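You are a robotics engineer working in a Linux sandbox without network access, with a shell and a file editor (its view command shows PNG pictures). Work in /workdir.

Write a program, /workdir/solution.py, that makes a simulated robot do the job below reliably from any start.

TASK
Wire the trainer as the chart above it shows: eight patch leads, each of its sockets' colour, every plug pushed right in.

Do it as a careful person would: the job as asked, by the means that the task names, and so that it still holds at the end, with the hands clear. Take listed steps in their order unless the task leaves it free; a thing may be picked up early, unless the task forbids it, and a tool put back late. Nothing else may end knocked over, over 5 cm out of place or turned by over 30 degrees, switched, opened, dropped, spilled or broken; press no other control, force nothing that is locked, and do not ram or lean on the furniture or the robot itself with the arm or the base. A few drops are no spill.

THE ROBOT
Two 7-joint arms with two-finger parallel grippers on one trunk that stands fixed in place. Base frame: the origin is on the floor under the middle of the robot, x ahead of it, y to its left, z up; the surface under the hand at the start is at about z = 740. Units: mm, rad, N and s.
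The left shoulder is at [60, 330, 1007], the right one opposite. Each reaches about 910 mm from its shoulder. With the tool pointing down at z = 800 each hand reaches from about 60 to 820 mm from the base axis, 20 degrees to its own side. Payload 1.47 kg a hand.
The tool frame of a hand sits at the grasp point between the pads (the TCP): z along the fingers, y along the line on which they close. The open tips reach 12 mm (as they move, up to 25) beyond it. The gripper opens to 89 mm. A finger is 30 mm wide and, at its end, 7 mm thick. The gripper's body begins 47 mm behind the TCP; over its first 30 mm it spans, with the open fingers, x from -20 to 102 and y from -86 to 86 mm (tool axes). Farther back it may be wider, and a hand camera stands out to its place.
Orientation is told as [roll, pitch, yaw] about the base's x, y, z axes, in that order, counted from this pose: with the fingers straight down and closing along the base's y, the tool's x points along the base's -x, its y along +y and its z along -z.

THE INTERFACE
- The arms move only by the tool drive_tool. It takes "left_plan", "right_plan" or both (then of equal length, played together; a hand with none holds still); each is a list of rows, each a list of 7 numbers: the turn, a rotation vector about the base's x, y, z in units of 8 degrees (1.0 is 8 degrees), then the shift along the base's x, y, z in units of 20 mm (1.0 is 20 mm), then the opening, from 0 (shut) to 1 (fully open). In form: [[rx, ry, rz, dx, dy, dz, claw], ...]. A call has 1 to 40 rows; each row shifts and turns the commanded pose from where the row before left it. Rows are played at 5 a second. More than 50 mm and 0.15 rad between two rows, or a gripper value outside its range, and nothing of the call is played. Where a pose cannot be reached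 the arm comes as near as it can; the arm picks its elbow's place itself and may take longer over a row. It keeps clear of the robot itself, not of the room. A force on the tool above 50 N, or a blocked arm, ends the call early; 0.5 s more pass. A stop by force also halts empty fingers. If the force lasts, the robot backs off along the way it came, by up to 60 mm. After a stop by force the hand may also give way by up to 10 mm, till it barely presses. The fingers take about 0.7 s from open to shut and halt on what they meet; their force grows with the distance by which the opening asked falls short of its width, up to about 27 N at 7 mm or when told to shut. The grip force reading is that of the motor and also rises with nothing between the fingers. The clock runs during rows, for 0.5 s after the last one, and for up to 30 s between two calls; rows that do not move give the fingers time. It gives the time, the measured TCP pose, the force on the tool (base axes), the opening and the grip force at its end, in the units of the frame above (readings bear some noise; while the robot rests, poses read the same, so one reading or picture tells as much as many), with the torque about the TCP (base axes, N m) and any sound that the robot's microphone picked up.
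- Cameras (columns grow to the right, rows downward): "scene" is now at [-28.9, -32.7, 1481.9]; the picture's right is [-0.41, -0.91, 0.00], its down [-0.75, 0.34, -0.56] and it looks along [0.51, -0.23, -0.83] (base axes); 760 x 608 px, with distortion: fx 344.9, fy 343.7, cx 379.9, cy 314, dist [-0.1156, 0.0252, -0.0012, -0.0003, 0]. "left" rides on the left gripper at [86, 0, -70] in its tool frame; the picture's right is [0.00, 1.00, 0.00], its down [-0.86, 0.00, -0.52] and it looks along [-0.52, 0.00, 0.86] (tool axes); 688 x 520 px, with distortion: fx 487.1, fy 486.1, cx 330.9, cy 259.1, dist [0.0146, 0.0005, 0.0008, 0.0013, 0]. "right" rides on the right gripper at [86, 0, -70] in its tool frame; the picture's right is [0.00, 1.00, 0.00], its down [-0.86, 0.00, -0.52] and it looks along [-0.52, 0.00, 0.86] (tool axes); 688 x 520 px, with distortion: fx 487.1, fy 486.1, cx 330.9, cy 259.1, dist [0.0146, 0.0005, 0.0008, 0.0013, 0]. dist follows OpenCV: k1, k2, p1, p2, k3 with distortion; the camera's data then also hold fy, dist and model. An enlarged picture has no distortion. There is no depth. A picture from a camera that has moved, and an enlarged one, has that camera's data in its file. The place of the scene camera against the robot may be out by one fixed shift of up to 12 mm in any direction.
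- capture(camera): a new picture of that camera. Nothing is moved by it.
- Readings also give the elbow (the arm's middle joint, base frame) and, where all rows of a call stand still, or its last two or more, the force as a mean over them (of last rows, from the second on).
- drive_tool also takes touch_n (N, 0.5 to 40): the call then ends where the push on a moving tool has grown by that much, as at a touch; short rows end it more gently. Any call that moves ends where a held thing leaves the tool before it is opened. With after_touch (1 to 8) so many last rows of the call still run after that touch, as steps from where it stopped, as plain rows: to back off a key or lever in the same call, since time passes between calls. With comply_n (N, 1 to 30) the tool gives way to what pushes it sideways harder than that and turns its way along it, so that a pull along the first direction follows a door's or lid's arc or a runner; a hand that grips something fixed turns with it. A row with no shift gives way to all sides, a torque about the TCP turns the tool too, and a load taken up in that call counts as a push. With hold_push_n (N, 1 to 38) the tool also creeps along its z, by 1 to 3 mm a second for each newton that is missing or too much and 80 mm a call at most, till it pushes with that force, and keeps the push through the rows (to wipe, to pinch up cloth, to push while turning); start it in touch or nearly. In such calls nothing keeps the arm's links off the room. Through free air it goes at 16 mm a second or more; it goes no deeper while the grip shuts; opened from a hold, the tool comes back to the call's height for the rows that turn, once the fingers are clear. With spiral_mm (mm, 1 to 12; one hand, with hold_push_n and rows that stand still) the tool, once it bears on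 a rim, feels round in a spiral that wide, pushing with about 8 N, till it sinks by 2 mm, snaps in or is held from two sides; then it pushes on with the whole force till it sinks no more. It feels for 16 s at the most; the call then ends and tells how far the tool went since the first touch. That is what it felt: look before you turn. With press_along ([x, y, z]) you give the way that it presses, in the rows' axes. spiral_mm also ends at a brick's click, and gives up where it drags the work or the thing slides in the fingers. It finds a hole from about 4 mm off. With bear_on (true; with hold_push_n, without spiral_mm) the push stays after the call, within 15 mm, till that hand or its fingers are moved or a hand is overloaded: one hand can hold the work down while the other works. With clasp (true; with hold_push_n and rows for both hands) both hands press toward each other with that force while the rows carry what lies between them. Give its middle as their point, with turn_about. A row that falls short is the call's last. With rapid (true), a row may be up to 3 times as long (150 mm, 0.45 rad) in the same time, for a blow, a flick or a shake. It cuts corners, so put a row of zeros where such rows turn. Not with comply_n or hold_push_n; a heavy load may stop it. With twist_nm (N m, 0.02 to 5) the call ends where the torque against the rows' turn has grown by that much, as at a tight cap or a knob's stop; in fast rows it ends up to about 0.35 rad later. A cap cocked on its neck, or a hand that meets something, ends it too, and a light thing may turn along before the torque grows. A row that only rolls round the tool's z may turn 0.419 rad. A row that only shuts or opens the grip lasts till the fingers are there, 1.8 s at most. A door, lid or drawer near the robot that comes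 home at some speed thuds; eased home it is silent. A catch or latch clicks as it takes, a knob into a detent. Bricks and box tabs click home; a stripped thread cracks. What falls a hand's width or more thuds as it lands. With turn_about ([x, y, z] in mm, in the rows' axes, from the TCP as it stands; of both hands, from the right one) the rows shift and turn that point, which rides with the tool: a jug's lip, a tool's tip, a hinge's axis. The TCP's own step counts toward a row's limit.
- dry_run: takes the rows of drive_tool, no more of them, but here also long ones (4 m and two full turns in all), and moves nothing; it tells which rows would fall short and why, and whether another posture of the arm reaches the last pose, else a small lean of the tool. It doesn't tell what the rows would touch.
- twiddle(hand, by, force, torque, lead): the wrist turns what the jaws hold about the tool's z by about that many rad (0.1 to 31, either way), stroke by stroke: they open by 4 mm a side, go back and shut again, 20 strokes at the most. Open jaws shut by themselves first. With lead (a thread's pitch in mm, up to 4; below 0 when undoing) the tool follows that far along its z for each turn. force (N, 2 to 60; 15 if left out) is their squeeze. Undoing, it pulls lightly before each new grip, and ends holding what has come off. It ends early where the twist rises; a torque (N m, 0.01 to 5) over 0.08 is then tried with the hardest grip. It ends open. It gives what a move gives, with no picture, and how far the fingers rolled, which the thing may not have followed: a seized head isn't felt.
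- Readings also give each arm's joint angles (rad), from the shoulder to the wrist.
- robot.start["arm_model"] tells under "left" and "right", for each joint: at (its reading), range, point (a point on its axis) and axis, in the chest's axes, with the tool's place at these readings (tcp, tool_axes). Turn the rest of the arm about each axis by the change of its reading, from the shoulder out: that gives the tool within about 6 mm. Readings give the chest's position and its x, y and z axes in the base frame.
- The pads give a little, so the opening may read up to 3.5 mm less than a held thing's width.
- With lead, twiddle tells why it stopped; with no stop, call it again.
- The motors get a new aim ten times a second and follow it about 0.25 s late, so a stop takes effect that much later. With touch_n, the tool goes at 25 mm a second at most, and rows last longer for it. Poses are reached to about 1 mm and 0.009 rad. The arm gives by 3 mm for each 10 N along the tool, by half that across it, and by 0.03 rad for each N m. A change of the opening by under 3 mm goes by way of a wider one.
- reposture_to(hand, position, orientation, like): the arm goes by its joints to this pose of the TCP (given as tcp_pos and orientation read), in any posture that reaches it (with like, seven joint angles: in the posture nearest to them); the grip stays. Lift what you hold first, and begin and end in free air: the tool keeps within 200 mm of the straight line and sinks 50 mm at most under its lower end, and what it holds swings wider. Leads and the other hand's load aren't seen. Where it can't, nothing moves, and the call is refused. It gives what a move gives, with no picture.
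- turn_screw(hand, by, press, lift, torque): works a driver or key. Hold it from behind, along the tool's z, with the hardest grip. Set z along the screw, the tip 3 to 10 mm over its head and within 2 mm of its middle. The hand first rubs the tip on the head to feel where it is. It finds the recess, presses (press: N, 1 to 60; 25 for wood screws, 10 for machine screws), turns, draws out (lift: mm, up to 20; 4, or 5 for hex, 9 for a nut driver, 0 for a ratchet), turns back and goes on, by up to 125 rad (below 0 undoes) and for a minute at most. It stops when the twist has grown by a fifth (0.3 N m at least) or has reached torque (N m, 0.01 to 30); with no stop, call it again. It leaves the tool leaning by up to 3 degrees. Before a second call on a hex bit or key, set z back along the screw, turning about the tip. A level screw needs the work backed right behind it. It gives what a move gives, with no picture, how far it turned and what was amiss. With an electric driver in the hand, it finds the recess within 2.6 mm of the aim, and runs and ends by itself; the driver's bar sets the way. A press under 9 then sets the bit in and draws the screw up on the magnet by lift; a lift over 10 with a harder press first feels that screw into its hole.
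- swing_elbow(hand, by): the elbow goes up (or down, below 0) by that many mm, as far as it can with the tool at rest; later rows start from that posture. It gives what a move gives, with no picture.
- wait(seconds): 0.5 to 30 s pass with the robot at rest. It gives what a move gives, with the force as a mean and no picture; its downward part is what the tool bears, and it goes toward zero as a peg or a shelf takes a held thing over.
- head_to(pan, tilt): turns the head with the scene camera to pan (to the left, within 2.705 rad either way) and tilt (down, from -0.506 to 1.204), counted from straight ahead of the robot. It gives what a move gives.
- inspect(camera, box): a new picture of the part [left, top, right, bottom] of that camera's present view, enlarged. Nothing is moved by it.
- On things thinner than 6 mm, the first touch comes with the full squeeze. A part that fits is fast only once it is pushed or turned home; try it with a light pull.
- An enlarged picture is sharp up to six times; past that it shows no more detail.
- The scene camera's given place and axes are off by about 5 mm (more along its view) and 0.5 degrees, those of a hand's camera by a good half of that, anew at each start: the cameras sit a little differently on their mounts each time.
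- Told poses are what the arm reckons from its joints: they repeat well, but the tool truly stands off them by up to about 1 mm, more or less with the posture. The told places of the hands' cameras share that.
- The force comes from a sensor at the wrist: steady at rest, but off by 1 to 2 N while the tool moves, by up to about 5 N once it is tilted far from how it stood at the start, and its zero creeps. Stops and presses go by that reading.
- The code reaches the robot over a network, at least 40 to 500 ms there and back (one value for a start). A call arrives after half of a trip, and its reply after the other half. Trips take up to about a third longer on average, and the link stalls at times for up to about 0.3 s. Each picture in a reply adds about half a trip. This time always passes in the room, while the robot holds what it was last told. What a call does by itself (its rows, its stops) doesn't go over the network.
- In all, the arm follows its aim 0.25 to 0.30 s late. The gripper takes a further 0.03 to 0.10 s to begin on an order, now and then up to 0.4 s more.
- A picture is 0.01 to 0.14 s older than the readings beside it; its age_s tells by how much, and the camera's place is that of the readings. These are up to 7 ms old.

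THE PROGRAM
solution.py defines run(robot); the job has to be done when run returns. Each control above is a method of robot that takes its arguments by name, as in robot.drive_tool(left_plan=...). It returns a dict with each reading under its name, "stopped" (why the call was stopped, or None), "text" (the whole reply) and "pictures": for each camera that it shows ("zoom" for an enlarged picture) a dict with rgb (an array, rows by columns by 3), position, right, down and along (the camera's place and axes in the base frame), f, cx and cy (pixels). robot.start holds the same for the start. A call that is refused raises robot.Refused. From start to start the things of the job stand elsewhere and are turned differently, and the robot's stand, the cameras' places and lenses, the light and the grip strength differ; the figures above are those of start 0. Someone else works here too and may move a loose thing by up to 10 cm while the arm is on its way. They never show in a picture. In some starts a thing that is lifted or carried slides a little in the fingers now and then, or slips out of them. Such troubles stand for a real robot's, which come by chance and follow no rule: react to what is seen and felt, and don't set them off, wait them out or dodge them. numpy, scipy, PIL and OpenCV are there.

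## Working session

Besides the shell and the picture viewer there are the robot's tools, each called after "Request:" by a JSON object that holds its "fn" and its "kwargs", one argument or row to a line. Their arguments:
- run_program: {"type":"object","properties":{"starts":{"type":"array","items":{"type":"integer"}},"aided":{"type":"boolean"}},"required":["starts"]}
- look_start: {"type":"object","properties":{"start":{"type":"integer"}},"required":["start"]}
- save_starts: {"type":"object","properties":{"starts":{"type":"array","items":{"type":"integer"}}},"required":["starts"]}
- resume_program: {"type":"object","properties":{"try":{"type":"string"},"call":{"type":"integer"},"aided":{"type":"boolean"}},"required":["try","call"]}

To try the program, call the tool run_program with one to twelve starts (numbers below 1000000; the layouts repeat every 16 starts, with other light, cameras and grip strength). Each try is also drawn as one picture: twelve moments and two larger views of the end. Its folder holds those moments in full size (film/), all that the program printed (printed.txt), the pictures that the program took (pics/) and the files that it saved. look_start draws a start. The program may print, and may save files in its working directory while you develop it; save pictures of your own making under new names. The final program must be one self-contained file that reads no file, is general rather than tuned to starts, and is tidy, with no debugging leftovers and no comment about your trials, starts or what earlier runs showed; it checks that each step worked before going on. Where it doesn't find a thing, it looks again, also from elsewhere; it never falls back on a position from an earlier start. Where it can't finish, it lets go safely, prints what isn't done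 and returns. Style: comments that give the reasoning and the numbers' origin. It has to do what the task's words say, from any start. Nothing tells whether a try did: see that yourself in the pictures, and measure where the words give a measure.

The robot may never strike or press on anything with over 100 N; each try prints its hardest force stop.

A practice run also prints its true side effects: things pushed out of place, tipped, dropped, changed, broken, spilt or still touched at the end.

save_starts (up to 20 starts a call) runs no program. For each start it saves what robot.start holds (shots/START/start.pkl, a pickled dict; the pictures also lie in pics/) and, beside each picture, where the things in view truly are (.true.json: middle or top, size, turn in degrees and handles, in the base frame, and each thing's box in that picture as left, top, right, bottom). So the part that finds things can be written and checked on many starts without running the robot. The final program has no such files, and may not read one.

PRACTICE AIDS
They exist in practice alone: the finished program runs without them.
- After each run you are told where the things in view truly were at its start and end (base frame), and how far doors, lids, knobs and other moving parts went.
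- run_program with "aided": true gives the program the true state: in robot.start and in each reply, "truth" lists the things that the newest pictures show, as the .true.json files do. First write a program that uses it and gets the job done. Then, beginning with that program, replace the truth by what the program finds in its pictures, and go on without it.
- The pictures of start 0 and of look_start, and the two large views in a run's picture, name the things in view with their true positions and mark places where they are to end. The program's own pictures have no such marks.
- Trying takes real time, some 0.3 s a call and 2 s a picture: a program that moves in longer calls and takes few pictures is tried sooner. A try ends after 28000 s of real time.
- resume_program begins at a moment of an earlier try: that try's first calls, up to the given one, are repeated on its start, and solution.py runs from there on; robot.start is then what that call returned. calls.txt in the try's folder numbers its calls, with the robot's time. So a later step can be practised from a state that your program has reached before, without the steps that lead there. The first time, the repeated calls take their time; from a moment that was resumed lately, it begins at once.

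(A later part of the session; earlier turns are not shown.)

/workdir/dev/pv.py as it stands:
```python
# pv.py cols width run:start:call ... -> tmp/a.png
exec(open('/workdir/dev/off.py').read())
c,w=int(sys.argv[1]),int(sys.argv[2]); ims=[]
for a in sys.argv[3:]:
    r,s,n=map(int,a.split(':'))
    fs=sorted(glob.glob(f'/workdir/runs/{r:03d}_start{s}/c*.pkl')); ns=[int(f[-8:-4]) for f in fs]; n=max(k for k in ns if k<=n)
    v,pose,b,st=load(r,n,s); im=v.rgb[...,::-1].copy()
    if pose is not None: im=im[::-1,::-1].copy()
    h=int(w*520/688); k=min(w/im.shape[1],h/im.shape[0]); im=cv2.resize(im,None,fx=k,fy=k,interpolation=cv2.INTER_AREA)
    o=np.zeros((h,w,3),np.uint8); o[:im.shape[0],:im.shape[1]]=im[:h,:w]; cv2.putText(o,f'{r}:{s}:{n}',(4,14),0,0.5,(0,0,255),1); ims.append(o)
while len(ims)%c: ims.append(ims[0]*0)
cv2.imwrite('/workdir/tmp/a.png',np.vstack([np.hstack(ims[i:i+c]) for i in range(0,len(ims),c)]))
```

```bash
cd /workdir && cat src/30_camera.py src/40_trainer.py dev/devlib.py dev/off.py
```

```text
class View:
    """One picture with its camera's place, for going between pixels and the base frame."""

    def __init__(self, picture):
        self.rgb = np.asarray(picture["rgb"], np.uint8)
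        self.eye = np.array(picture["position"], float)
        self.axes = np.column_stack([picture["right"], picture["down"], picture["along"]]).astype(float)
        self.K = np.array([[picture["f"], 0, picture["cx"]],
                           [0, picture.get("fy", picture["f"]), picture["cy"]], [0, 0, 1.0]])
        self.dist = np.array(picture.get("dist", np.zeros(5)), float)
        self.size = np.array(self.rgb.shape[1::-1])
        self.fingers = []       # corners of the solids of the camera's own gripper
        self._colours = None

    def project(self, points):
        p = (np.asarray(points, float) - self.eye) @ self.axes
        n = p[..., :2] / np.maximum(p[..., 2:], 1e-3)
        r2 = np.minimum((n ** 2).sum(-1, keepdims=True), 3.0)
        k1, k2, p1, p2, k3 = self.dist
        x, y = n[..., :1], n[..., 1:]
        n = n * (1 + r2 * (k1 + r2 * (k2 + r2 * k3))) + (r2 < 3.0) * np.concatenate(
            [2 * p1 * x * y + p2 * (r2 + 2 * x * x), p1 * (r2 + 2 * y * y) + 2 * p2 * x * y], -1)
        return np.clip(n * np.diag(self.K)[:2] + self.K[:2, 2], -1e4, 1e4)

    def shows(self, points, margin=0):
        uv = self.project(points)
        return ((uv >= margin) & (uv <= self.size - 1 - margin)).all(-1)

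    def rays(self, pixels):
        n = cv2.undistortPoints(np.asarray(pixels, float).reshape(-1, 1, 2), self.K, self.dist)[:, 0]
        return unit(np.column_stack([n, np.ones(len(n))]) @ self.axes.T)

    def on_plane(self, pixels, point, normal=UP):
        d = self.rays(pixels)
        return self.eye + d * (((point - self.eye) @ normal) / (d @ normal))[:, None]

    def sample(self, image, points):
        """Values of an image at the pixels of base-frame points (a x b x 3); 0 outside it."""
        uv = self.project(points).astype(np.float32)
        return cv2.remap(image, uv[..., 0], uv[..., 1], cv2.INTER_LINEAR)

    def colours(self):
        """For each lead colour, how surely (0 to 1) each pixel has it."""
        if self._colours is None:
            self._colours = colour_maps(self.rgb)
        return self._colours


# Hue (degrees), hue tolerance and least saturation of each colour. Bench, walls and the trainer's
# case stay under these saturations once the picture's colour cast is taken out.
COLOURS = {"red": (0, 22, 0.42), "yellow": (47, 17, 0.45), "green": (140, 35, 0.33), "blue": (217, 20, 0.52)}


def colour_maps(rgb, dark=0.09):
    image = cv2.GaussianBlur(rgb.astype(np.float32), (0, 0), 0.7)
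    few = image[::6, ::6].reshape(-1, 3)
    few = few[(few.min(1) > 0.55 * few.max(1)) & (few.max(1) > 50)]
    if len(few) > 100:
        grey = np.median(few / few.mean(1, keepdims=True), axis=0)
        image = image / grey.astype(np.float32) ** 0.7
    hue, sat, val = cv2.split(cv2.cvtColor(image / 255, cv2.COLOR_RGB2HSV))
    lit = np.clip((val - dark) / 0.05, 0, 1)
    return {name: (np.clip((tol - np.abs((hue - h + 180) % 360 - 180)) / 8 + 0.5, 0, 1)
                   * np.clip((sat - s) / 0.24 + 0.5, 0, 1) * lit).astype(np.float32)
            for name, (h, tol, s) in COLOURS.items()}


class Mount:
    """The true place of a hand camera on its gripper. The told one is out by a few mm, which is
    more than a socket allows; the open fingers, whose place is known, show by how much."""

    def __init__(self, picture, pose):
        view = View(picture)
        self.eye, self.axes = (view.eye - pose[0]) @ pose[1], pose[1].T @ view.axes
        self.known = False

    def view(self, picture, pose, width):
        view = View(picture)
        view.eye, view.axes = pose[0] + pose[1] @ self.eye, pose[1] @ self.axes
        tip = 25 - 13 * (width / FULL_OPEN) ** 3        # the fingers swing back as they open
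        view.fingers = [pose[0] + np.array([(x, side * (width / 2 + y), tip - z) for x in (-16, 16)
                                            for y, z in ((-1, -1), (8, -1), (24, 42), (-6, 42), (24, 70), (-6, 70))])
                        @ pose[1].T for side in (-1, 1)]
        return view

    @staticmethod
    def finger_edges(width):
        """Outline edges of the open fingers in the tool frame: two ends and a point off the finger.
        They are the fingertip, the pad's end and the pad's far side."""
        edges = []
        for s in (-1, 1):
            y = s * width / 2
            edges += [((15.0, y + s * 3, 11.4), (15.0, y + s * 6, 11.4), (15.0, y + s * 4, 20)),
                      ((6.0, y, 11.4), (-9.0, y, 11.4), (0, y - s * 8, 11.4)),
                      ((-14.5, y, 5.0), (-14.5, y, -7.0), (-14.5, y - s * 8, 0))]
        return np.array(edges)

    def learn(self, picture, width):
        """Fit place and roll to the fingers' outline. False if the background is too dark for it."""
        view = View(picture)
        grey = cv2.GaussianBlur(view.rgb.max(2).astype(np.float32), (0, 0), 0.8)
        edges = self.finger_edges(width)
        along = np.linspace(0, 1, 9)[:, None]

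        def outline(x):
            view.eye, view.axes = self.eye + x[:3], self.axes @ turn(UP, x[3])
            uv = view.project(edges)
            normal = unit((uv[:, 1] - uv[:, 0])[:, ::-1] * [1, -1])
            normal *= np.sign(((uv[:, 2] - uv[:, 0]) * normal).sum(1))[:, None]
            return uv[:, None, 0] + along * (uv[:, None, 1] - uv[:, None, 0]), normal

        def pick(image, uv):
            return cv2.remap(image, *uv.astype(np.float32).transpose(2, 0, 1), cv2.INTER_LINEAR)

        # A coarse search for the offset that puts dark inside the outline and light outside it.
        dark = cv2.GaussianBlur((grey < 0.5 * np.percentile(grey, 60)).astype(np.float32), (0, 0), 2.0)
        normal = outline(np.zeros(4))[1]
        steps = np.arange(-7, 7.1, 0.7)
        tries = np.array([self.axes @ (a, b, c) for a in steps for b in steps for c in steps[::2]])
        uv = view.project(edges[None, :, :2].mean(2) - tries[:, None])
        x = np.r_[tries[(pick(dark, uv - 3 * normal) - pick(dark, uv + 3 * normal)).sum(1).argmax()], 0]
        for span in (7, 4):
            spots, normal = outline(x)
            t = np.arange(-span, span + 0.1, 0.5)
            uv = (spots[:, :, None] + t[:, None] * normal[:, None, None]).reshape(-1, len(t), 2)
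            slope = np.gradient(pick(grey, uv), axis=1)
            weight = np.clip(slope - 0.6 * slope.max(1, keepdims=True), 0, None) + 1e-9
            found = ((uv * weight[..., None]).sum(1) / weight.sum(1, keepdims=True)).reshape(spots.shape)
            sharp = (slope.max(1) > 3).reshape(spots.shape[:2])

            def misfit(x):
                spots, normal = outline(x)
                return np.r_[(((spots - found) * normal[:, None]).sum(2) * sharp).ravel(), x[3]]

            fit = least_squares(misfit, x, loss="soft_l1", f_scale=0.5)
            x = fit.x
        good = sharp & (np.abs(fit.fun[:-1]).reshape(sharp.shape) < 1.2)
        if good.sum(1).min() < 5:
            return False
        self.eye, self.axes, self.known = self.eye + x[:3], self.axes @ turn(UP, x[3]), True
        return True


def round_blobs(view):
    """Pixel centres of the filled round patches of any lead colour."""
    found = []
    for chance in view.colours().values():
        for outline in cv2.findContours((chance > 0.5).astype(np.uint8), cv2.RETR_EXTERNAL, cv2.CHAIN_APPROX_NONE)[0]:
            if len(outline) >= 10:
                centre, (a, b), _ = cv2.fitEllipse(outline)
                if a * b > 8 and min(a, b) > 0.5 * max(a, b) \
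                        and abs(cv2.contourArea(outline) / (np.pi * a * b / 4) - 1) < 0.12:
                    found.append(centre)
    return np.array(found).reshape(-1, 2)


def find_trainer(view, bench_z):
    """The bench frame from the grid of sockets in a wide picture, or None."""
    blobs = round_blobs(view)
    if len(blobs) < 12:
        return None
    # Every blob is tried as every socket, at each turn of the trainer.
    best = (0, None, None)
    for yaw in np.radians(np.arange(-45, 46, 3)):
        grid = Bench(np.zeros(3), yaw).point(SOCKETS)
        origins = np.vstack([view.on_plane(blobs, (bench_z + g[2]) * UP) - g for g in grid])
        gaps = np.linalg.norm(view.project(origins[:, None] + grid)[:, :, None] - blobs, axis=3).min(2)
        gaps *= np.linalg.norm(origins - view.eye, axis=1)[:, None] / view.K[0, 0]
        score = np.clip(15 - gaps, 0, None).sum(1)
        if score.max() > best[0]:
            best = (score.max(), origins[score.argmax()], yaw)
    if best[1] is None:
        return None
    x = np.r_[best[1], best[2]]
    for limit in (15, 6):
        gaps = np.linalg.norm(view.project(Bench(x[:3], x[3]).point(SOCKETS))[:, None] - blobs, axis=2)
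        seen = gaps.min(1) * np.linalg.norm(x[:3] - view.eye) / view.K[0, 0] < limit
        # With an end column unseen the grid could as well lie one pitch further on.
        if seen.sum() < 12 or not seen[[0, 8]].any() or not seen[[7, 15]].any():
            return None
        match = blobs[gaps.argmin(1)[seen]]
        x = least_squares(lambda x: (view.project(Bench(x[:3], x[3]).point(SOCKETS[seen])) - match).ravel(),
                          x, loss="soft_l1", x_scale=[1, 1, 1, 0.01]).x
    return Bench(x[:3], x[3])


def socket_colours(view, bench):
    """The colour of each socket's ring, None where it is hidden."""
    t = np.linspace(0, 2 * np.pi, 16, endpoint=False)[:, None]
    rings = bench.point(SOCKETS[:, None] + 5.8 * (np.cos(t) * FACE_UP + np.sin(t) * [0, 1, 0]))
    share = np.array([view.sample(chance, rings).mean(1) for chance in view.colours().values()])
    return [list(COLOURS)[s.argmax()] if s.max() > 0.55 else None for s in share.T]


def face_patch(view, bench, image, centre, half, step):
    """A square of the trainer's face, seen straight on: rows go up the slope, columns to the left."""
    t = np.arange(-half, half + step / 2, step)
    return view.sample(image, bench.point(centre + t[:, None, None] * FACE_UP + t[None, :, None] * [0, 1, 0])), t


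def find_ring(view, bench, socket, colour, reach=9.0):
    """Where a socket's ring lies on the face as this picture shows it (bench frame), or None.
    A lead or a finger may cover up to about a third of its rim."""
    step = 0.3
    if colour is None or not view.shows(bench.point(SOCKETS[socket]), 20):
        return None
    patch, t = face_patch(view, bench, view.colours()[colour], SOCKETS[socket], reach + 13, step)
    k = np.arange(-40, 41) * step
    r = np.hypot(k[:, None], k)
    band, beyond = (r > 4.0) & (r < RING_R - 0.5), (r > RING_R + 0.7) & (r < 12)
    score = cv2.filter2D(patch, -1, (band / band.sum() - beyond / beyond.sum()).astype(np.float32))
    score[np.hypot(t[:, None], t) > reach] = -1
    if score.max() < 0.45:
        return None
    centre = np.array(np.unravel_index(score.argmax(), score.shape), float)
    # The rim, where the colour falls to half, is sampled all round and a circle is fitted to it.
    a = np.linspace(0, 2 * np.pi, 60, endpoint=False)
    ways, radii = np.column_stack([np.cos(a), np.sin(a)]), np.arange(RING_R - 2.4, RING_R + 2.41, 0.2)
    spokes = ndimage.map_coordinates(patch, (centre + ways[:, None] * radii[:, None] / step).transpose(2, 0, 1), order=1)
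    clean = (spokes[:, :4].min(1) > 0.6) & (spokes[:, -4:].max(1) < 0.3)
    if clean.sum() < 36:
        return None
    rim = radii[0] + 0.2 * ((spokes > 0.5).sum(1) - 0.5)
    fit = least_squares(lambda x: (ways @ x[:2] + x[2] - rim)[clean], [0, 0, RING_R], loss="cauchy", f_scale=0.2)
    if (np.abs(fit.fun) < 0.4).sum() < 34 or abs(fit.x[2] - RING_R) > 0.9:
        return None
    up, left = t[0] + centre * step + fit.x[:2]
    return SOCKETS[socket] + up * FACE_UP + [0, left, 0]


def ring_pixels(view, bench, colours, sockets=range(16), reach=9.0):
    """{socket: pixel} for the rings that a hand camera's picture shows clearly."""
    rings = {s: find_ring(view, bench, s, colours[s], reach) for s in sockets}
    return {s: view.project(bench.point(p)) for s, p in rings.items() if p is not None}


def refit_bench(bench, sightings, free_yaw=True):
    """The bench frame that best fits [(view, {socket: pixel})], held lightly to the old one."""
    def misfit(x):
        trial = Bench(x[:3], x[3])
        off = [(view.project(trial.point(SOCKETS[list(seen)])) - np.array(list(seen.values()))).ravel()
               for view, seen in sightings if seen]
        return np.concatenate(off + [(x[:3] - bench.origin) * 0.05, [(x[3] - bench.yaw) * (5 if free_yaw else 500)]])

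    x = least_squares(misfit, np.r_[bench.origin, bench.yaw], loss="soft_l1", x_scale=[1, 1, 1, 0.01]).x
    return Bench(x[:3], x[3])


def read_chart(view, bench, colours):
    """The (upper socket, lower socket) pairs that the chart joins, none if it can't be read.

    The chart draws the sockets as two rows of eight dots in the trainer's order, and each lead as
    a straight line in its colour. It is read in its own plane, at 1 mm a pixel."""
    left, up = np.arange(230, -230, -1.0), np.arange(330, 0, -1.0)
    board = bench.point(CHART_FOOT + up[:, None, None] * CHART_UP + left[None, :, None] * [0, 1, 0])
    maps = {name: view.sample(chance, board) for name, chance in view.colours().items()}
    disc = cv2.getStructuringElement(cv2.MORPH_ELLIPSE, (17, 17)).astype(np.float32)
    dots = []
    for name, chance in maps.items():
        # Lines fill under half of a 17 mm disc, even where they cross. The key's bars pass for
        # dots, but they come below the sixteen real ones.
        labels, n = ndimage.label(cv2.filter2D(chance, -1, disc / disc.sum()) > 0.6)
        dots += [(*ndimage.center_of_mass(labels == k), name) for k in range(1, n + 1)]
    dots.sort(key=lambda d: d[0])
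    if len(dots) < 16:
        return []
    dots = sorted(dots[:8], key=lambda d: d[1]) + sorted(dots[8:16], key=lambda d: d[1])
    if [d[2] for d in dots] != list(colours):
        return []
    pairs, t = [], np.linspace(0.15, 0.85, 50)[:, None]
    for upper in range(8):
        drawn = {}
        near = ndimage.maximum_filter(maps[colours[upper]], 5)
        for lower in range(8, 16):
            if colours[lower] == colours[upper]:
                line = np.array(dots[upper][:2]) * (1 - t) + np.array(dots[lower][:2]) * t
                drawn[lower] = (ndimage.map_coordinates(near, line.T, order=1) > 0.2).mean()
        lower = max(drawn, key=drawn.get)
        if drawn.pop(lower) < 0.75 or max(drawn.values(), default=0) > 0.6:
            return []
        pairs.append((upper, lower))
    return pairs if len({lower for _, lower in pairs}) == 8 else []


import time, pickle
np.set_printoptions(precision=2, suppress=True, linewidth=170)
DEV = {"t": time.time(), "t0": time.time(), "n": 0, "verbose": True}
def DEV_log(*a):
    with open(DEV.get("file", "log.txt"), "a") as f: print(f"[{DEV['n']} {DEV.get('clock', 0):.0f}s {time.time()-DEV['t0']:.0f}r]", *a, file=f)
def DEV_call(rig, name, args, reply):
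    DEV["n"] += 1; DEV["name"]=name; t = time.time(); c = rig.now.get("clock", 0)
    if reply.get("pictures"):
        keep = {k: v for k, v in rig.now.items() if k not in ("pictures", "arm_model", "text")}
        keep["pictures"] = {k: {**p, "rgb": cv2.imencode(".jpg", p["rgb"][..., ::-1], [1, 97, cv2.IMWRITE_JPEG_SAMPLING_FACTOR, cv2.IMWRITE_JPEG_SAMPLING_FACTOR_444])[1]} for k, p in reply["pictures"].items()}
        keep["mounts"] = {h: (m.eye, m.axes) for h, m in getattr(rig, "mounts", {}).items()}
        b = getattr(rig, "bench", None); keep["bench"] = b and (b.origin, b.yaw)
        pickle.dump(keep, open(f"c{DEV['n']:04d}.pkl", "wb"))
    if DEV["verbose"] or reply.get("stopped"):
        h = args.get("hand") or ("left" if "left_plan" in args else "right" if "right_plan" in args else None)
        if h: DEV_log("   ", name, h, f"{c-DEV.get('clock',0):.1f}s {t-DEV['t']:.1f}r", rig.pose(h)[0], "F", rig.force(h), "w", rig.width(h), "q", rig.joints(h), (reply.get("stopped") or "").replace("the force on the tool changed by as much as was asked; the commanded pose now lies on the row's line, as far along as the tool got","TOUCH")[:300],
            [l for l in reply.get("text","").splitlines() if not l.startswith(("left_","right_","chest","head ","clock","truth","stopped"))] or "")
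    DEV["t"] = t; DEV["clock"] = c
def DEV_err(rig,hand):
    p,a=rig.pose(hand); q,b=rig.aim[hand]
    with open("err.txt","a") as f: print(DEV['n'],DEV['name'],*(p-q).round(2),round(np.degrees(angle_between(a,b)),2),round(float(np.linalg.norm(rig.force(hand))),1),int(bool(rig.now.get("stopped"))),file=f)
def DEV_shot(job):
    rig=job.rig
    if "box" not in DEV:
        v=View(rig.picture("scene")); uv=v.project(job.bench.point([[x,y,z] for x,z in ((-260,0),(70,180)) for y in (-330,330)]))
        DEV["box"]=[*np.maximum(uv.min(0),0),*np.minimum(uv.max(0),v.size)]
    rig.zoom(DEV["box"]); DEV_log("shot")
def DEV_truth(job,way):
    if "truth" not in job.rig.robot.start or not DEV.get("truth"): return
    r=job.rig.robot.capture(camera=way.hand); hole=job.bench.point(SOCKETS[way.socket])
    t=[x for x in r.get("truth",[]) if x["name"].endswith("plug") and np.linalg.norm(np.array(x["centre"])-hole)<30]
    DEV_log("truth",way.socket,[(x["centre"],x.get("foot_top_z"),x.get("tilt")) for x in t])
import glob,sys,os
for _f in sorted(glob.glob('/workdir/src/*.py')): exec(compile(open(_f).read(),_f,'exec'))
exec(open('/workdir/dev/devlib.py').read())
def load(run,n,st="*"):
    while not glob.glob(f'/workdir/runs/{run:03d}_start{st}/c{n:04d}.pkl'): n-=1
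    s=pickle.load(open(glob.glob(f'/workdir/runs/{run:03d}_start{st}/c{n:04d}.pkl')[0],'rb')); (cam,p),=s['pictures'].items(); p['rgb']=cv2.imdecode(p['rgb'],1)[...,::-1].copy(); v=View(p); pose=None
    if cam in HANDS:
        pose=(np.array(s[cam+'_tcp_pos']),Rotation.from_euler('xyz',s[cam+'_orientation']).as_matrix()@TOOL_DOWN)
        if cam in s['mounts']: m=Mount(p,pose); m.eye,m.axes=s['mounts'][cam]; v=m.view(p,pose,s[cam+'_grip_width'])
    return v,pose,(Bench(*s['bench']) if s['bench'] else None),s
def start(s): return pickle.load(open(f'/workdir/shots/{s}/start.pkl','rb'))
DEV['file']='/dev/stdout'

cols=[{'r':'red','b':'blue','y':'yellow','g':'green'}[k] for k in 'rbyyygggbryygygg']
def draw(v,plugs,mask=None,k=1):
    im=v.rgb[...,::-1].copy()
    if mask is not None: im[mask>0]=im[mask>0]//2
    im=cv2.resize(im,None,fx=k,fy=k,interpolation=cv2.INTER_CUBIC)
    P=lambda p:((v.project(p)+0.5)*k-0.5)
    for p in plugs:
        cv2.polylines(im,[(cv2.convexHull(P(p.rims()).astype(np.float32))*16).astype(np.int32)],True,(255,0,255),1,cv2.LINE_AA,4)
        a,b=P(p.at(np.array([0,-16.]))).astype(int); cv2.line(im,tuple(a),tuple(b),(255,255,0),1); cv2.putText(im,'%.2f'%p.outline,tuple(b),0,0.4,(0,0,0),1)
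    return im
```

```bash
cd /workdir && cp -r src src_v6_bak 2>/dev/null; for s in 54 57; do grep -n "can't be turned" runs/020_start$s/log.txt; done; cat dev/lg.sh; python tmp/t22.py 20 | tail -40
```

```text
96:[73 160s 255r] SETBACK the right hand can't be turned with the lead in it
99:[73 167s 255r] SETBACK the right hand can't be turned with the lead in it
#!/bin/bash
# lg.sh run start from to
awk -v a=$3 -v b=$4 '{n=substr($1,2)+0; if ($1 ~ /^\[[0-9]+$/ && n>=a && n<=b) print}' /workdir/runs/$(printf %03d $1)_start$2/log.txt | sed -e 's/\["[a-z]* joints allow[^"]*",\? \?\]\?//' -e 's/  */ /g' | cut -c1-${5:-210}
B 11
    48r+h90 x-195>-138 y172>165 a-0>-15        | 49l-h-90 x-176>-158 y201>150 a15>-7        | 50l+h-45 x-176>-202 y201>205 a15>17       
    51l-h-45 x-195>-203 y142>155 a-0>7         | 52l+h-45 x-195>-204 y172>206 a-0>13        | 53l-h-45 x-195>-199 y172>150 a0>9         
    54l+h-90 x-195>-179 y172>153 a0>4          | 55l-h-45 x-206>-225 y111>115 a15>15        | 56l-h-45 x-195>-190 y112>111 a0>7         
    57l+h-45 x-195>-178 y172>167 a0>6          | 58l+h-45 x-180>-173 y202>170 a0>5          | 59l+h-45 x-195>-189 y172>161 a-0>10       
B 12
    48r+h45 x-195>-181 y172>153 a-0>22         | 49r-h45 x-195>-166 y202>175 a0>-1          | 50l-h-45 x-195>-202 y172>166 a-0>15       
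    51r-h90 x-176>-133 y171>201 a15>-10        | 52l+h-0 x-206>-210 y111>98 a15>-1          | 53r-h45 x-165>-177 y202>220 a0>10         
    54r-h45 x-195>-178 y202>202 a-0>9          | 55r-h45 x-206>-203 y111>139 a15>14         | 56r-h45 x-176>-175 y201>161 a15>7         
    57r-h0 x-195>-190 y172>157 a-0>-18         | 58r-h90 x-206>-204 y111>143 a15>10         | 59r-h90 x-206>-193 y111>161 a15>14        
B 13
    48r-h45 x-180>-169 y112>135 a0>2           | 49r-h45 x-195>-176 y172>134 a0>-0          | 50r-h90 x-161>-160 y171>176 a15>16        
    51r-h90 x-206>-224 y171>121 a15>30         | 52r-h45 x-195>-181 y172>163 a0>7           | 53r-h90 x-150>-110 y202>235 a0>-26        
    54r-h45 x-161>-178 y201>221 a15>10         | 55r-h45 x-191>-212 y171>198 a15>20         | 56r-h90 x-161>-133 y201>127 a15>-1        
    57r-h90 x-150>-93 y172>101 a-0>-21         | 58r-h90 x-165>-155 y202>168 a-0>-1         | 59r-h45 x-150>-155 y172>205 a0>-8         
B 14
    48r-h90 x-165>-168 y202>161 a0>3           | 49r-h45 x-150>-168 y202>220 a0>7           | 50l-h-90 x-165>-162 y202>178 a-0>0        
    51r-h90 x-176>-108 y201>59 a15>-16         | 52r-h90 x-165>-156 y202>169 a0>-1          | 53r-h45 x-161>-180 y201>209 a15>7         
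    54r-h45 x-180>-168 y202>165 a-0>5          | 55r-h90 x-165>-158 y202>166 a0>4           | 56r-h45 x-150>-152 y202>167 a0>-1         
    57r-h45 x-165>-180 y202>215 a-0>11         | 58r-h90 x-180>-156 y202>169 a-0>-1         | 59r-h45 x-165>-184 y202>212 a0>11         
B 15
    48r-h90 x-165>-165 y202>169 a0>2           | 49r-h45 x-195>-189 y172>163 a0>9           | 50r-h90 x-176>-167 y201>170 a15>3         
    51r-h90 x-165>-116 y202>130 a-0>23         | 52r-h90 x-165>-104 y202>145 a0>2           | 53r-h90 x-176>-185 y201>169 a15>9         
    54r-h45 x-150>-141 y202>174 a-0>-5         | 55r-h90 x-165>-145 y202>161 a0>-4          | 56r-h45 x-165>-149 y202>169 a0>-2         
    57r-h45 x-165>-160 y202>169 a-0>1          | 58r-h90 x-180>-160 y202>171 a-0>1          | 59r-h90 x-165>-123 y202>190 a0>32         
B 10
    48l+h-90 x-195>-188 y202>165 a-0>-1        | 49l+h-45 x-176>-183 y201>202 a15>-1        | 50l+h-45 x-176>-170 y201>167 a15>3        
    51l+h-45 x-195>-185 y202>171 a0>7          | 52l+h-45 x-161>-172 y201>170 a15>4         | 53l+h-45 x-161>-168 y201>174 a15>1        
    54l+h-45 x-195>-186 y202>184 a0>3          | 55l+h-90 x-161>-147 y201>177 a15>-3        | 56l+h-45 x-150>-157 y202>170 a-0>1        
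    57l+h-45 x-195>-177 y202>215 a0>3          | 58l-h-45 x-195>-205 y172>126 a-0>9         | 59l-h-45 x-195>-202 y172>169 a0>11        
B 9
    48l+h-90 x-195>-199 y172>154 a-0>-3        | 49l+h-45 x-195>-203 y172>201 a-0>13        | 50l+h-45 x-165>-165 y202>169 a0>3         
    51l+h-45 x-195>-191 y172>212 a0>18         | 52l+h-90 x-165>-168 y202>148 a-0>-1        | 53l+h-45 x-165>-183 y202>206 a-0>4        
    54l+h-45 x-180>-187 y202>217 a0>9          | 55l+h-45 x-165>-177 y202>219 a-0>9         | 56l+h-45 x-195>-199 y172>208 a-0>14       
    57l+h-45 x-165>-152 y202>157 a0>-4         | 58l+h-45 x-195>-195 y172>158 a0>12         | 59l+h-45 x-195>-201 y172>209 a-0>10       
B 8
    48l+h-90 x-176>-165 y201>174 a15>0         | 49l+h-45 x-161>-163 y201>185 a15>0         | 50l+h-45 x-195>-188 y202>164 a0>10        
    51l+h-45 x-161>-162 y201>170 a15>1         | 52l+h-45 x-161>-178 y201>175 a15>1         | 53l+h-90 x-150>-154 y202>173 a-0>-1       
    54l+h-45 x-161>-169 y201>169 a15>2         | 55l-h-90 x-195>-186 y202>155 a0>5          | 56l+h-45 x-161>-176 y201>168 a15>6        
    57l+h-90 x-195>-130 y172>108 a0>31         | 58l+h-45 x-150>-153 y202>170 a0>-2         | 59l+h-45 x-161>-173 y201>167 a15>5        
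```

```bash
cd /workdir && dev/lg.sh 20 54 58 76 260; echo; dev/lg.sh 20 57 58 84 260
```

```text
[58 113s 182r] reposture_to right 2.2s 2.3r [ 413.5 -330.7 1079.9] F [0.3 0. 0.1] w 25.6 q [ 1.45 0.87 -2.06 1.83 0.58 1.98 2.45] 
[59 116s 183r] drive_tool right 2.1s 1.8r [ 414.1 -329.5 1079.5] F [0.2 0. 0.2] w 88.8 q [ 1.44 0.87 -2.06 1.82 0.58 1.98 2.45] 
[61 118s 186r] drive_tool right 1.7s 1.3r [ 414.2 -329.5 1079.5] F [0.4 0. 0.2] w 25.6 q [ 1.44 0.87 -2.06 1.82 0.58 1.98 2.45] 
[61 119s 187r] survey [ -40. -290.] y(-159,-137) 0.96 c0/0 y(-124,-122) 0.96 c0/0 g(-124,-225) 0.94 c101/0 g(-206,-203) 0.95 c0/0 g(8,-218) 0.96 c0/0 g(-170,-214) 0.96 c0/0 g(39,-240) 0.97 c0/0 g(-85,-224) 0.93 c103/0
[61 119s 189r] lay [-170.11 -214.15 6.5 ] 7.4 [-180. -223. 6.5] [ 0. -1. 0.] heading [0.71 0.71 0. ]
[61 119s 189r] take right green [-170.11 -214.15 6.5 ] [0.29 0.96 0. ] Grip(slant=60.0, twist=0, behind=19.0, opening=26.0) (0.0, 0.0) 1.793717630853008
[62 119s 193r] reposture_to right 5.9s 7.1r [ 479.4 -667.1 1149.7] F [ 0.2 0.2 -0.2] w 25.6 q [ 1.6 0.46 -2.23 2.2 -0.87 0.54 -0.03] 
[63 125s 197r] reposture_to right 3.5s 3.8r [ 315.3 -323.4 854.5] F [ 0.5 -0.5 0. ] w 25.6 q [ 1.83 -0.07 -2.42 2.56 -2.49 -0.81 -2.38] 
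[64 129s 199r] close look [([0.0, 0.1], np.float64(0.72))]
[65 129s 200r] drive_tool right 1.6s 1.5r [ 326. -283.9 844. ] F [ 0.4 -0.3 0.4] w 25.6 q [ 1.88 -0.08 -2.33 2.59 -2.41 -0.72 -2.33] 
[66 130s 203r] drive_tool right 3.5s 2.9r [ 326.5 -284.2 777.3] F [0.4 0. 0.2] w 25.6 q [ 1.93 -0.39 -2.38 2.58 -2.53 -0.44 -2.33] 
[67 134s 206r] drive_tool right 1.7s 2.6r [ 326.6 -283.7 769.1] F [ 0.6 -0.4 0.8] w 25.6 q [ 1.94 -0.43 -2.39 2.58 -2.55 -0.41 -2.33] stopped in row 5 (right hand): TOUCH 
[67 136s 206r] touch [-0.15 0.45 -0.21]
[68 136s 207r] at hand 0.9 0.0 -0 score 0.94
[69 136s 209r] drive_tool right 1.6s 1.5r [ 326.6 -283.7 769.2] F [0.3 0.1 0.6] w 12.0 q [ 1.94 -0.43 -2.39 2.58 -2.55 -0.41 -2.33] 
[69 137s 209r] closed 19.0 12.0
[70 137s 211r] drive_tool right 1.0s 1.9r [ 326.8 -283.7 793.6] F [ 0.3 -0.1 -0.5] w 12.0 q [ 1.9 -0.33 -2.33 2.58 -2.52 -0.5 -2.31] 
[71 138s 239r] drive_tool right 14.2s 28.3r [ 346.1 -219. 1086.3] F [ 0.2 0.1 -0.2] w 12.0 q [ 1.89 0.5 -2.32 2.13 -2.27 -1.54 -1.9 ] 
[72 152s 246r] drive_tool right 3.1s 7.0r [ 352.3 -322.7 1086.2] F [ 0.4 0.1 -0.1] w 12.0 q [ 1.72 0.54 -2.5 2.2 -2.3 -1.48 -1.76] 
[73 156s 255r] drive_tool right 4.4s 9.3r [351.5 -88.6 920. ] F [ 0.2 0. -0.1] w 12.0 q [ 2.08 0.91 -1.99 2.56 -1.71 -1.14 -1.51] 
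[73 160s 255r] swivel inf 0.0 [ 2.08 0.91 -1.99 2.56 -1.71 -1.14 -1.51] [ 1.77 -1.21 -1.44 2.46 2.48 -0.35 1.58]
[73 160s 255r] SETBACK the right hand can't be turned with the lead in it
[73 160s 257r] SETBACK the right hand can't lay its plug flat
[74 160s 263r] drive_tool right 3.1s 7.3r [336.2 -88.3 920. ] F [ 0.5 -0.2 -0.2] w 12.0 q [ 2.14 0.94 -2.03 2.6 -1.72 -1.15 -1.49] 
[75 163s 278r] drive_tool right 7.0s 15.8r [337.1 -88.4 769. ] F [ 0.1 -0.3 1. ] w 12.0 q [ 1.84 0.92 -1.37 2.81 -1.02 -1.04 -2.02] stopped in row 32 (right hand): TOUCH 
[76 170s 280r] drive_tool right 1.1s 2.0r [336.3 -88.3 768.8] F [0.1 0. 0.2] w 26.0 q [ 1.84 0.92 -1.37 2.81 -1.02 -1.04 -2.02] 

[58 113s 180r] reposture_to left 8.5s 5.3r [ 455. 518.3 1090. ] F [-0.1 0.2 -0.4] w 25.7 q [-1.06 -0.17 0.55 1.84 0.09 1.44 2.62] 
[59 122s 183r] reposture_to right 2.5s 2.9r [ 514.6 -332.7 1075.4] F [ 0.2 -0.3 0. ] w 25.7 q [ 1.05 0.64 -1.55 1.45 0.52 1.91 2.69] 
[60 124s 185r] drive_tool right 2.2s 1.4r [ 514.9 -331.6 1075.4] F [-0.1 -0.4 0.2] w 88.4 q [ 1.05 0.64 -1.55 1.45 0.52 1.91 2.69] 
[62 126s 187r] drive_tool right 2.2s 1.5r [ 514.9 -331.6 1075.4] F [ 0.1 -0.5 0.3] w 26.0 q [ 1.05 0.64 -1.55 1.45 0.52 1.91 2.69] 
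[62 128s 188r] survey [ -40. -290.] y(-13,-262) 0.94 c0/0 y(-50,-267) 0.94 c0/0 g(-212,-267) 0.93 c0/0 g(-137,-166) 0.97 c0/0 g(-175,-167) 0.96 c0/0 g(-173,-269) 0.79 c9/0 g(98,-262) 0.95 c0/0 g(67,-284) 0.96 c0/0
[62 128s 190r] lay [-137.85 -166.13 6.5 ] 8.8 [-205.87 -131.57 6.5 ] [-0.26 -0.97 0. ] heading [0.71 0.71 0. ]
[62 128s 190r] take right green [-137.85 -166.13 6.5 ] [-0.04 1. 0. ] Grip(slant=60.0, twist=0, behind=19.0, opening=26.0) (0.0, 0.0) 1.7163552247630294
[63 128s 194r] reposture_to right 4.9s 6.1r [ 470.6 -279.7 854.5] F [-0.6 -0.1 0.3] w 26.0 q [ 2.46 -0.07 -2.56 2.37 0.63 0.9 0.99] 
[64 133s 195r] close look [([-0.4, 2.5], np.float64(0.81))]
[65 133s 196r] drive_tool right 1.8s 1.3r [ 468.4 -237.4 844.3] F [-0.6 0.2 0.2] w 26.0 q [ 2.48 -0.08 -2.47 2.4 0.67 0.81 1.04] 
[66 135s 199r] drive_tool right 3.6s 2.8r [ 468.7 -237.1 777.2] F [-0.4 0.1 0. ] w 26.0 q [ 2.48 -0.31 -2.45 2.42 0.62 0.59 1.01] 
[67 139s 201r] drive_tool right 1.8s 2.3r [ 468.7 -237.2 769.4] F [-0.6 -0.3 0.3] w 26.0 q [ 2.52 -0.33 -2.49 2.42 0.63 0.57 0.99] stopped in row 5 (right hand): TOUCH 
[67 141s 201r] touch [0.19 0.05 0.38]
[68 141s 203r] at hand 3.0 1.0 0 score 0.98
[69 141s 205r] drive_tool right 1.8s 1.8r [ 468.7 -237.1 769.5] F [-0.5 0.2 0.4] w 12.1 q [ 2.52 -0.33 -2.48 2.42 0.63 0.57 0.99] 
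[69 142s 205r] closed 19.0 12.1
[70 142s 207r] drive_tool right 1.4s 2.3r [ 468.6 -237.1 793.7] F [-0.7 0.3 0. ] w 12.1 q [ 2.49 -0.25 -2.46 2.42 0.64 0.64 1.01] 
[71 144s 236r] drive_tool right 14.4s 29.4r [ 428.1 -173.3 1085.6] F [-0.4 0. -0.2] w 12.1 q [ 2.49 0.44 -2.54 2.11 0.76 1.51 1.34] 
[72 158s 245r] drive_tool right 3.6s 8.7r [ 403.5 -230.9 1085.8] F [-0.8 0.5 -0.4] w 12.1 q [ 2.4 0.93 -2.63 2.44 0.9 1.38 1.89] 
[73 162s 255r] drive_tool right 5.0s 10.1r [435.3 -61.4 918.6] F [-0.8 0.2 0.1] w 12.1 q [ 2.39 0.81 -1.86 2.5 1.41 0.84 1.98] 
[73 167s 255r] swivel inf 0.0 [ 2.39 0.81 -1.86 2.5 1.41 0.84 1.98] [-0.29 0.52 0.19 2.18 -1.7 -0.99 -0.38]
[73 167s 255r] SETBACK the right hand can't be turned with the lead in it
[73 167s 257r] SETBACK the right hand can't lay its plug flat
[74 167s 260r] drive_tool right 2.7s 5.1r [435.9 -61.4 920.9] F [-0.6 0.4 -0.1] w 12.1 q [ 2.39 0.82 -1.87 2.5 1.41 0.85 1.98] 
[75 170s 277r] drive_tool right 7.2s 16.2r [435.9 -61.1 771.8] F [-1.2 0.5 0.9] w 12.1 q [ 2.01 0.86 -1.29 2.48 1.97 0.72 1.59] stopped in row 32 (right hand): TOUCH 
[76 177s 280r] drive_tool right 1.2s 3.4r [435.9 -61.1 771.7] F [-0.8 0.4 0. ] w 26.0 q [ 2.01 0.86 -1.29 2.48 1.97 0.72 1.59] 
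[77 178s 283r] drive_tool right 2.0s 3.4r [415.9 -81.9 829.3] F [-0.8 0.1 -0.1] w 26.0 q [ 2.27 0.74 -1.58 2.61 1.74 0.69 1.7 ] 
[78 180s 285r] drive_tool right 1.7s 1.2r [415.9 -81.5 879.6] F [-1. 0.4 0.2] w 26.0 q [ 2.44 0.77 -1.81 2.61 1.52 0.74 1.87] 
[79 182s 286r] shot
[79 182s 286r] === lead 7 12 None
[79 182s 286r] way in 12 left (np.float64(2.7), 33)
[79 182s 286r] way in 12 right (np.float64(0.0), -80)
[79 182s 287r] way in 7 left (np.float64(0.6), 47)
[79 182s 287r] way in 7 right (np.float64(0.1), -33)
[80 182s 290r] reposture_to right 4.3s 3.6r [249.6 58.7 961.4] F [ 0. -0.5 0.2] w 26.0 q [ 2.44 0.04 -1.58 2.09 0.55 1.29 -0.1 ] 
[81 186s 291r] reposture_to right 3.1s 1.8r [ 414.2 -62.1 1075.3] F [ 0. -0.7 -0.2] w 26.0 q [ 2.52 -0.74 -1.41 1.58 -0.48 1.81 -2.03] 
[82 189s 293r] drive_tool right 1.4s 1.6r [ 414.6 -62.4 1075.3] F [-0.1 -0.5 0.2] w 88.7 q [ 2.52 -0.75 -1.41 1.58 -0.48 1.81 -2.03] 
[84 190s 295r] drive_tool right 1.8s 1.1r [ 414.5 -62.4 1075.2] F [ 0. -0.3 0.2] w 25.7 q [ 2.52 -0.75 -1.41 1.58 -0.48 1.81 -2.03] 
[84 192s 297r] survey [-140. -20.] r(-125,115) 0.93 c0/0 r(-88,107) 0.91 c0/0 y(-169,157) 0.96 c0/0 y(-50,-269) 0.89 c0/0 g(-217,-165) 0.95 c0/0 g(-157,4) 0.93 c36/0 g(-175,-268) 0.81 c0/0 g(-213,-265) 0.65 c0/0
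[84 192s 306r] lay [-217.28 -165.53 6.5 ] 6.6 [-195. -193. 6.5] [ 0. -1. 0.] heading [1. 0. 0.]
[84 192s 306r] take right green [-217.28 -165.53 6.5 ] [-0.84 -0.54 0. ] Grip(slant=60.0, twist=0, behind=19.0, opening=26.0) (0.0, 0.0) 0.37350715031437165
```

```bash
cd /workdir && grep -n "pop" runs/020_start53/log.txt | cut -c1-200; grep -n "pop" runs/018_start36/log.txt | cut -c1-200; grep -c pop runs/01[5-9]_*/log.txt runs/020*/log.txt | grep -v ":0"
```

```text
979:[655 1158s 2400r]     reposture_to left 3.3s 10.6r [482.8 160.5 978.8] F [-0.5 -0.5 -0.8] w 12.0 q [ 1.79 -0.51 -1.46  2.09  0.01  1.1  -2.44]  ['heard: pop']
994:[709 1189s 2203r]     reposture_to left 2.8s 7.7r [525.1 176.6 977. ] F [ 2.   3.4 -1.5] w 12.1 q [-1.21  1.39  1.81  2.02 -0.78  1.23 -1.83]  ['heard: pop', 'stops so far: 1, the hardest at 50 N'
runs/015_start1/log.txt:10
runs/015_start12/log.txt:2
runs/015_start14/log.txt:2
runs/015_start2/log.txt:4
runs/015_start3/log.txt:2
runs/015_start7/log.txt:1
runs/018_start35/log.txt:1
runs/018_start36/log.txt:1
runs/020_start49/log.txt:1
runs/020_start53/log.txt:1
```

```bash
cd /workdir && dev/lg.sh 20 53 640 660 230; echo; dev/lg.sh 18 36 694 712 230
```

```text
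[640 1134s 2336r] drive_tool left 2.5s 3.0r [363.5 221.6 863.6] F [ 0.3 -0.9 0.2] w 25.6 q [ 1.38 0.01 -0.85 2.35 -0.28 1.24 -0.43] 
[641 1137s 2338r] close look [([-0.4, 0.4], np.float64(0.76))]
[642 1137s 2340r] drive_tool left 1.8s 3.0r [358.3 264. 843.3] F [ 0.2 -0.6 0. ] w 25.6 q [ 1.32 -0.04 -0.88 2.46 -0.38 1.16 -0.44] 
[643 1139s 2347r] drive_tool left 3.4s 7.5r [358.2 264.5 775.9] F [ 0.5 -0.5 -0.2] w 25.6 q [ 1.3 0.23 -0.86 2.5 -0.19 0.91 -0.56] 
[644 1142s 2351r] drive_tool left 1.5s 3.6r [358.5 264.5 769. ] F [-0.1 -0.8 0.9] w 25.6 q [ 1.28 0.26 -0.85 2.5 -0.17 0.88 -0.56] stopped in row 5 (left hand): TOUCH 
[644 1144s 2351r] touch [0.21 0.36 0.73]
[645 1144s 2352r] at hand -9.9 1.8 -7 score 0.74
[645 1144s 2352r] follow -11.9 1.6 -7
[646 1144s 2355r] drive_tool left 1.6s 3.0r [361.1 254.7 772.6] F [-0.1 -0.6 0. ] w 25.6 q [ 1.29 0.26 -0.83 2.48 -0.17 0.9 -0.56] 
[647 1145s 2358r] drive_tool left 1.3s 3.0r [361.2 254.8 769.1] F [ 0.2 -0.7 0.5] w 25.6 q [ 1.28 0.27 -0.82 2.48 -0.16 0.89 -0.57] stopped in row 4 (left hand): TOUCH 
[647 1146s 2358r] touch [0.3 0.36 0.83]
[648 1146s 2360r] at hand 7.2 -1.7 -4 score 0.77
[648 1146s 2360r] follow 5.2 -1.7 -4
[649 1146s 2363r] drive_tool left 1.5s 3.0r [359. 261.9 773.2] F [ 0.2 -1. 0.1] w 25.6 q [ 1.28 0.24 -0.84 2.5 -0.2 0.89 -0.56] 
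[650 1148s 2365r] drive_tool left 1.3s 1.9r [359.7 262.1 769.2] F [ 0. -0.9 0.3] w 25.6 q [ 1.28 0.26 -0.83 2.5 -0.18 0.88 -0.57] stopped in row 4 (left hand): TOUCH 
[650 1149s 2365r] touch [0.24 0.42 0.93]
[651 1149s 2366r] at hand 1.1 1.0 -0 score 0.77
[652 1149s 2368r] drive_tool left 1.2s 2.0r [359.6 262.2 769.2] F [ 0.3 -0.5 0.5] w 12.0 q [ 1.28 0.26 -0.83 2.5 -0.18 0.88 -0.56] 
[652 1150s 2368r] closed 19.0 12.0
[653 1150s 2371r] drive_tool left 1.0s 2.7r [360.3 261.8 793.5] F [ 0. -0.8 -0.1] w 12.0 q [ 1.3 0.16 -0.86 2.49 -0.26 0.97 -0.53] 
[654 1151s 2389r] drive_tool left 6.4s 18.5r [339.1 200.9 918.2] F [ 0.1 -0.6 -0.3] w 12.0 q [ 1.37 -0.15 -0.73 2.3 -0.32 1.45 -0.33] 
[654 1158s 2389r] swivel 0.1 0.0 [ 1.37 -0.15 -0.73 2.3 -0.32 1.45 -0.33] [ 1.79 -0.49 -1.47 2.09 0.04 1.1 -2.47]
[655 1158s 2400r] reposture_to left 3.3s 10.6r [482.8 160.5 978.8] F [-0.5 -0.5 -0.8] w 12.0 q [ 1.79 -0.51 -1.46 2.09 0.01 1.1 -2.44] ['heard: pop']
[656 1161s 2404r] drive_tool left 1.4s 3.8r [522.7 160. 949.9] F [-0.3 -0.2 -0.4] w 12.0 q [ 2.07 -0.56 -1.74 1.98 -0.04 1.07 -2.47] 
[657 1162s 2405r] gripped front -1.5 (20) rear 2.1 (0.042) aside -0.0
[657 1162s 2405r] rings [0, 1, 2, 8, 9] bench [-0.39 -2.31 0.91] hole [-0.03 0.03 -0.03]
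[658 1162s 2409r] drive_tool left 1.7s 4.3r [505.7 134. 914.7] F [-0.4 -0.5 -0.8] w 12.0 q [ 2.05 -0.52 -1.71 2.15 -0.06 0.85 -2.42] 
[659 1164s 2417r] drive_tool left 2.8s 7.3r [518.5 133.8 900.9] F [-3.6 -1.8 -0.3] w 12.0 q [ 2.15 -0.56 -1.8 2.11 -0.09 0.84 -2.42] 
[659 1167s 2417r] probe (0, 0) from [-9.38 -0.44 -0.35] to [ 9.26 -1.52 -0.04] F [-2.33 -3.29 -0.01]
[660 1167s 2419r] drive_tool left 1.0s 2.4r [520.2 133.6 899.9] F [-8.1 0.1 3.8] w 12.0 q [ 2.17 -0.57 -1.82 2.1 -0.1 0.85 -2.41] 
[660 1168s 2419r] stage False [13.26 1.21 0.03] [11.02 -1.52 -0.39] F [-8.49 -1.97 1.63]

[694 1168s 2145r] drive_tool left 1.3s 1.7r [405.5 230.6 769.3] F [-0.1 0.4 1.6] w 14.5 q [-0.82 1.41 1.56 2.32 -1.5 1.98 -0.08] stopped in row 4 (left hand): TOUCH 'stops so far: 1, the hardest at 50 N']
[694 1170s 2145r] touch [0.64 0.2 0.27]
[695 1170s 2147r] at hand -25.8 0.0 -6 score 0.83
[696 1170s 2148r] drive_tool left 1.2s 1.1r [405.5 230.6 769.3] F [0. 0.6 1.3] w 18.4 q [-0.82 1.41 1.56 2.32 -1.5 1.98 -0.09] 'stops so far: 1, the hardest at 50 N']
[696 1171s 2148r] follow -27.8 -0.1 -6
[697 1171s 2152r] drive_tool left 2.0s 4.4r [404.7 202.8 773.8] F [0.3 0.4 0.9] w 18.4 q [-0.73 1.4 1.56 2.27 -1.47 1.98 -0.04] 'stops so far: 1, the hardest at 50 N']
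[698 1173s 2155r] drive_tool left 1.3s 3.2r [404.9 203.3 769.3] F [0.2 0.5 1.4] w 18.4 q [-0.73 1.4 1.55 2.27 -1.48 1.97 -0.04] stopped in row 4 (left hand): TOUCH 'stops so far: 1, the hardest at 50 N']
[698 1174s 2155r] touch [-0.03 0.7 0.27]
[699 1174s 2157r] at hand -4.0 0.0 -6 score 0.90
[699 1174s 2157r] follow -6.0 -0.1 -6
[700 1174s 2160r] drive_tool left 1.4s 3.3r [405.3 197. 773.6] F [0.1 0.3 1.2] w 18.4 q [-0.7 1.39 1.55 2.25 -1.46 1.97 -0.04] 'stops so far: 1, the hardest at 50 N']
[701 1176s 2163r] drive_tool left 1.3s 3.3r [405.7 197. 769.4] F [-0.1 0.4 1.5] w 18.4 q [-0.7 1.39 1.54 2.25 -1.47 1.96 -0.04] stopped in row 4 (left hand): TOUCH 'stops so far: 1, the hardest at 50 N']
[701 1177s 2163r] touch [0.68 0.39 0.37]
[702 1177s 2165r] at hand -3.4 1.0 -6 score 0.79
[702 1177s 2165r] follow -5.4 0.9 -6
[703 1177s 2168r] drive_tool left 1.4s 3.0r [403.9 191. 773.3] F [0. 0.5 1.2] w 18.4 q [-0.69 1.38 1.55 2.24 -1.45 1.96 -0.03] 'stops so far: 1, the hardest at 50 N']
[704 1178s 2171r] drive_tool left 1.3s 3.5r [404.1 190.9 769.5] F [0. 0.4 1.6] w 18.4 q [-0.68 1.38 1.54 2.24 -1.46 1.95 -0.03] stopped in row 4 (left hand): TOUCH 'stops so far: 1, the hardest at 50 N']
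[704 1180s 2171r] touch [ 0.01 -0.35 0.47]
[705 1180s 2173r] at hand 2.2 0.6 1 score 0.74
[706 1180s 2176r] drive_tool left 1.3s 2.7r [404.2 191. 769.5] F [0.3 0.4 1.4] w 12.1 q [-0.68 1.38 1.54 2.24 -1.46 1.95 -0.03] 'stops so far: 1, the hardest at 50 N']
[707 1181s 2178r] drive_tool left 1.0s 2.6r [403.9 191.1 794.2] F [0.1 0.3 1. ] w 12.1 q [-0.69 1.35 1.59 2.24 -1.4 1.97 -0.04] 'stops so far: 1, the hardest at 50 N']
[708 1182s 2196r] drive_tool left 6.9s 17.6r [404.6 195.8 918.3] F [ 1.5 0.1 -1.8] w 12.1 q [-0.72 1.21 1.86 2.14 -1.17 2.13 -0.11] 'stops so far: 1, the hardest at 50 N']
[708 1189s 2196r] swivel 0.5 0.0 [-0.72 1.21 1.86 2.14 -1.17 2.13 -0.11] [-1.21 1.41 1.82 2.02 -0.81 1.25 -1.81]
[709 1189s 2203r] reposture_to left 2.8s 7.7r [525.1 176.6 977. ] F [ 2. 3.4 -1.5] w 12.1 q [-1.21 1.39 1.81 2.02 -0.78 1.23 -1.83] ['heard: pop', 'stops so far: 1, the hardest at 50 N']
[710 1192s 2206r] drive_tool left 1.5s 3.0r [565.7 177. 942.6] F [ 2.1 3.5 -1.4] w 12.1 q [-1.12 1.41 1.71 1.9 -0.82 1.21 -1.9 ] 'stops so far: 1, the hardest at 50 N']
[711 1193s 2208r] gripped front -1.2 (77) rear -0.3 (0.033)
[711 1193s 2208r] rings [1, 2, 3, 4, 9, 10] bench [0.8 1.13 0.04] hole [-0.03 0.1 -0.03]
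[712 1193s 2212r] drive_tool left 1.6s 3.8r [556.4 148. 912. ] F [ 2.1 3.4 -1.3] w 12.1 q [-1.1 1.41 1.65 1.98 -0.89 1.1 -1.84] 'stops so far: 1, the hardest at 50 N']
```

```bash
cd /workdir && python dev/pv.py 4 480 20:53:636 20:53:641 20:53:645 20:53:648 20:53:651 20:53:657 18:36:705 18:36:711
```

```text
(no output)
```

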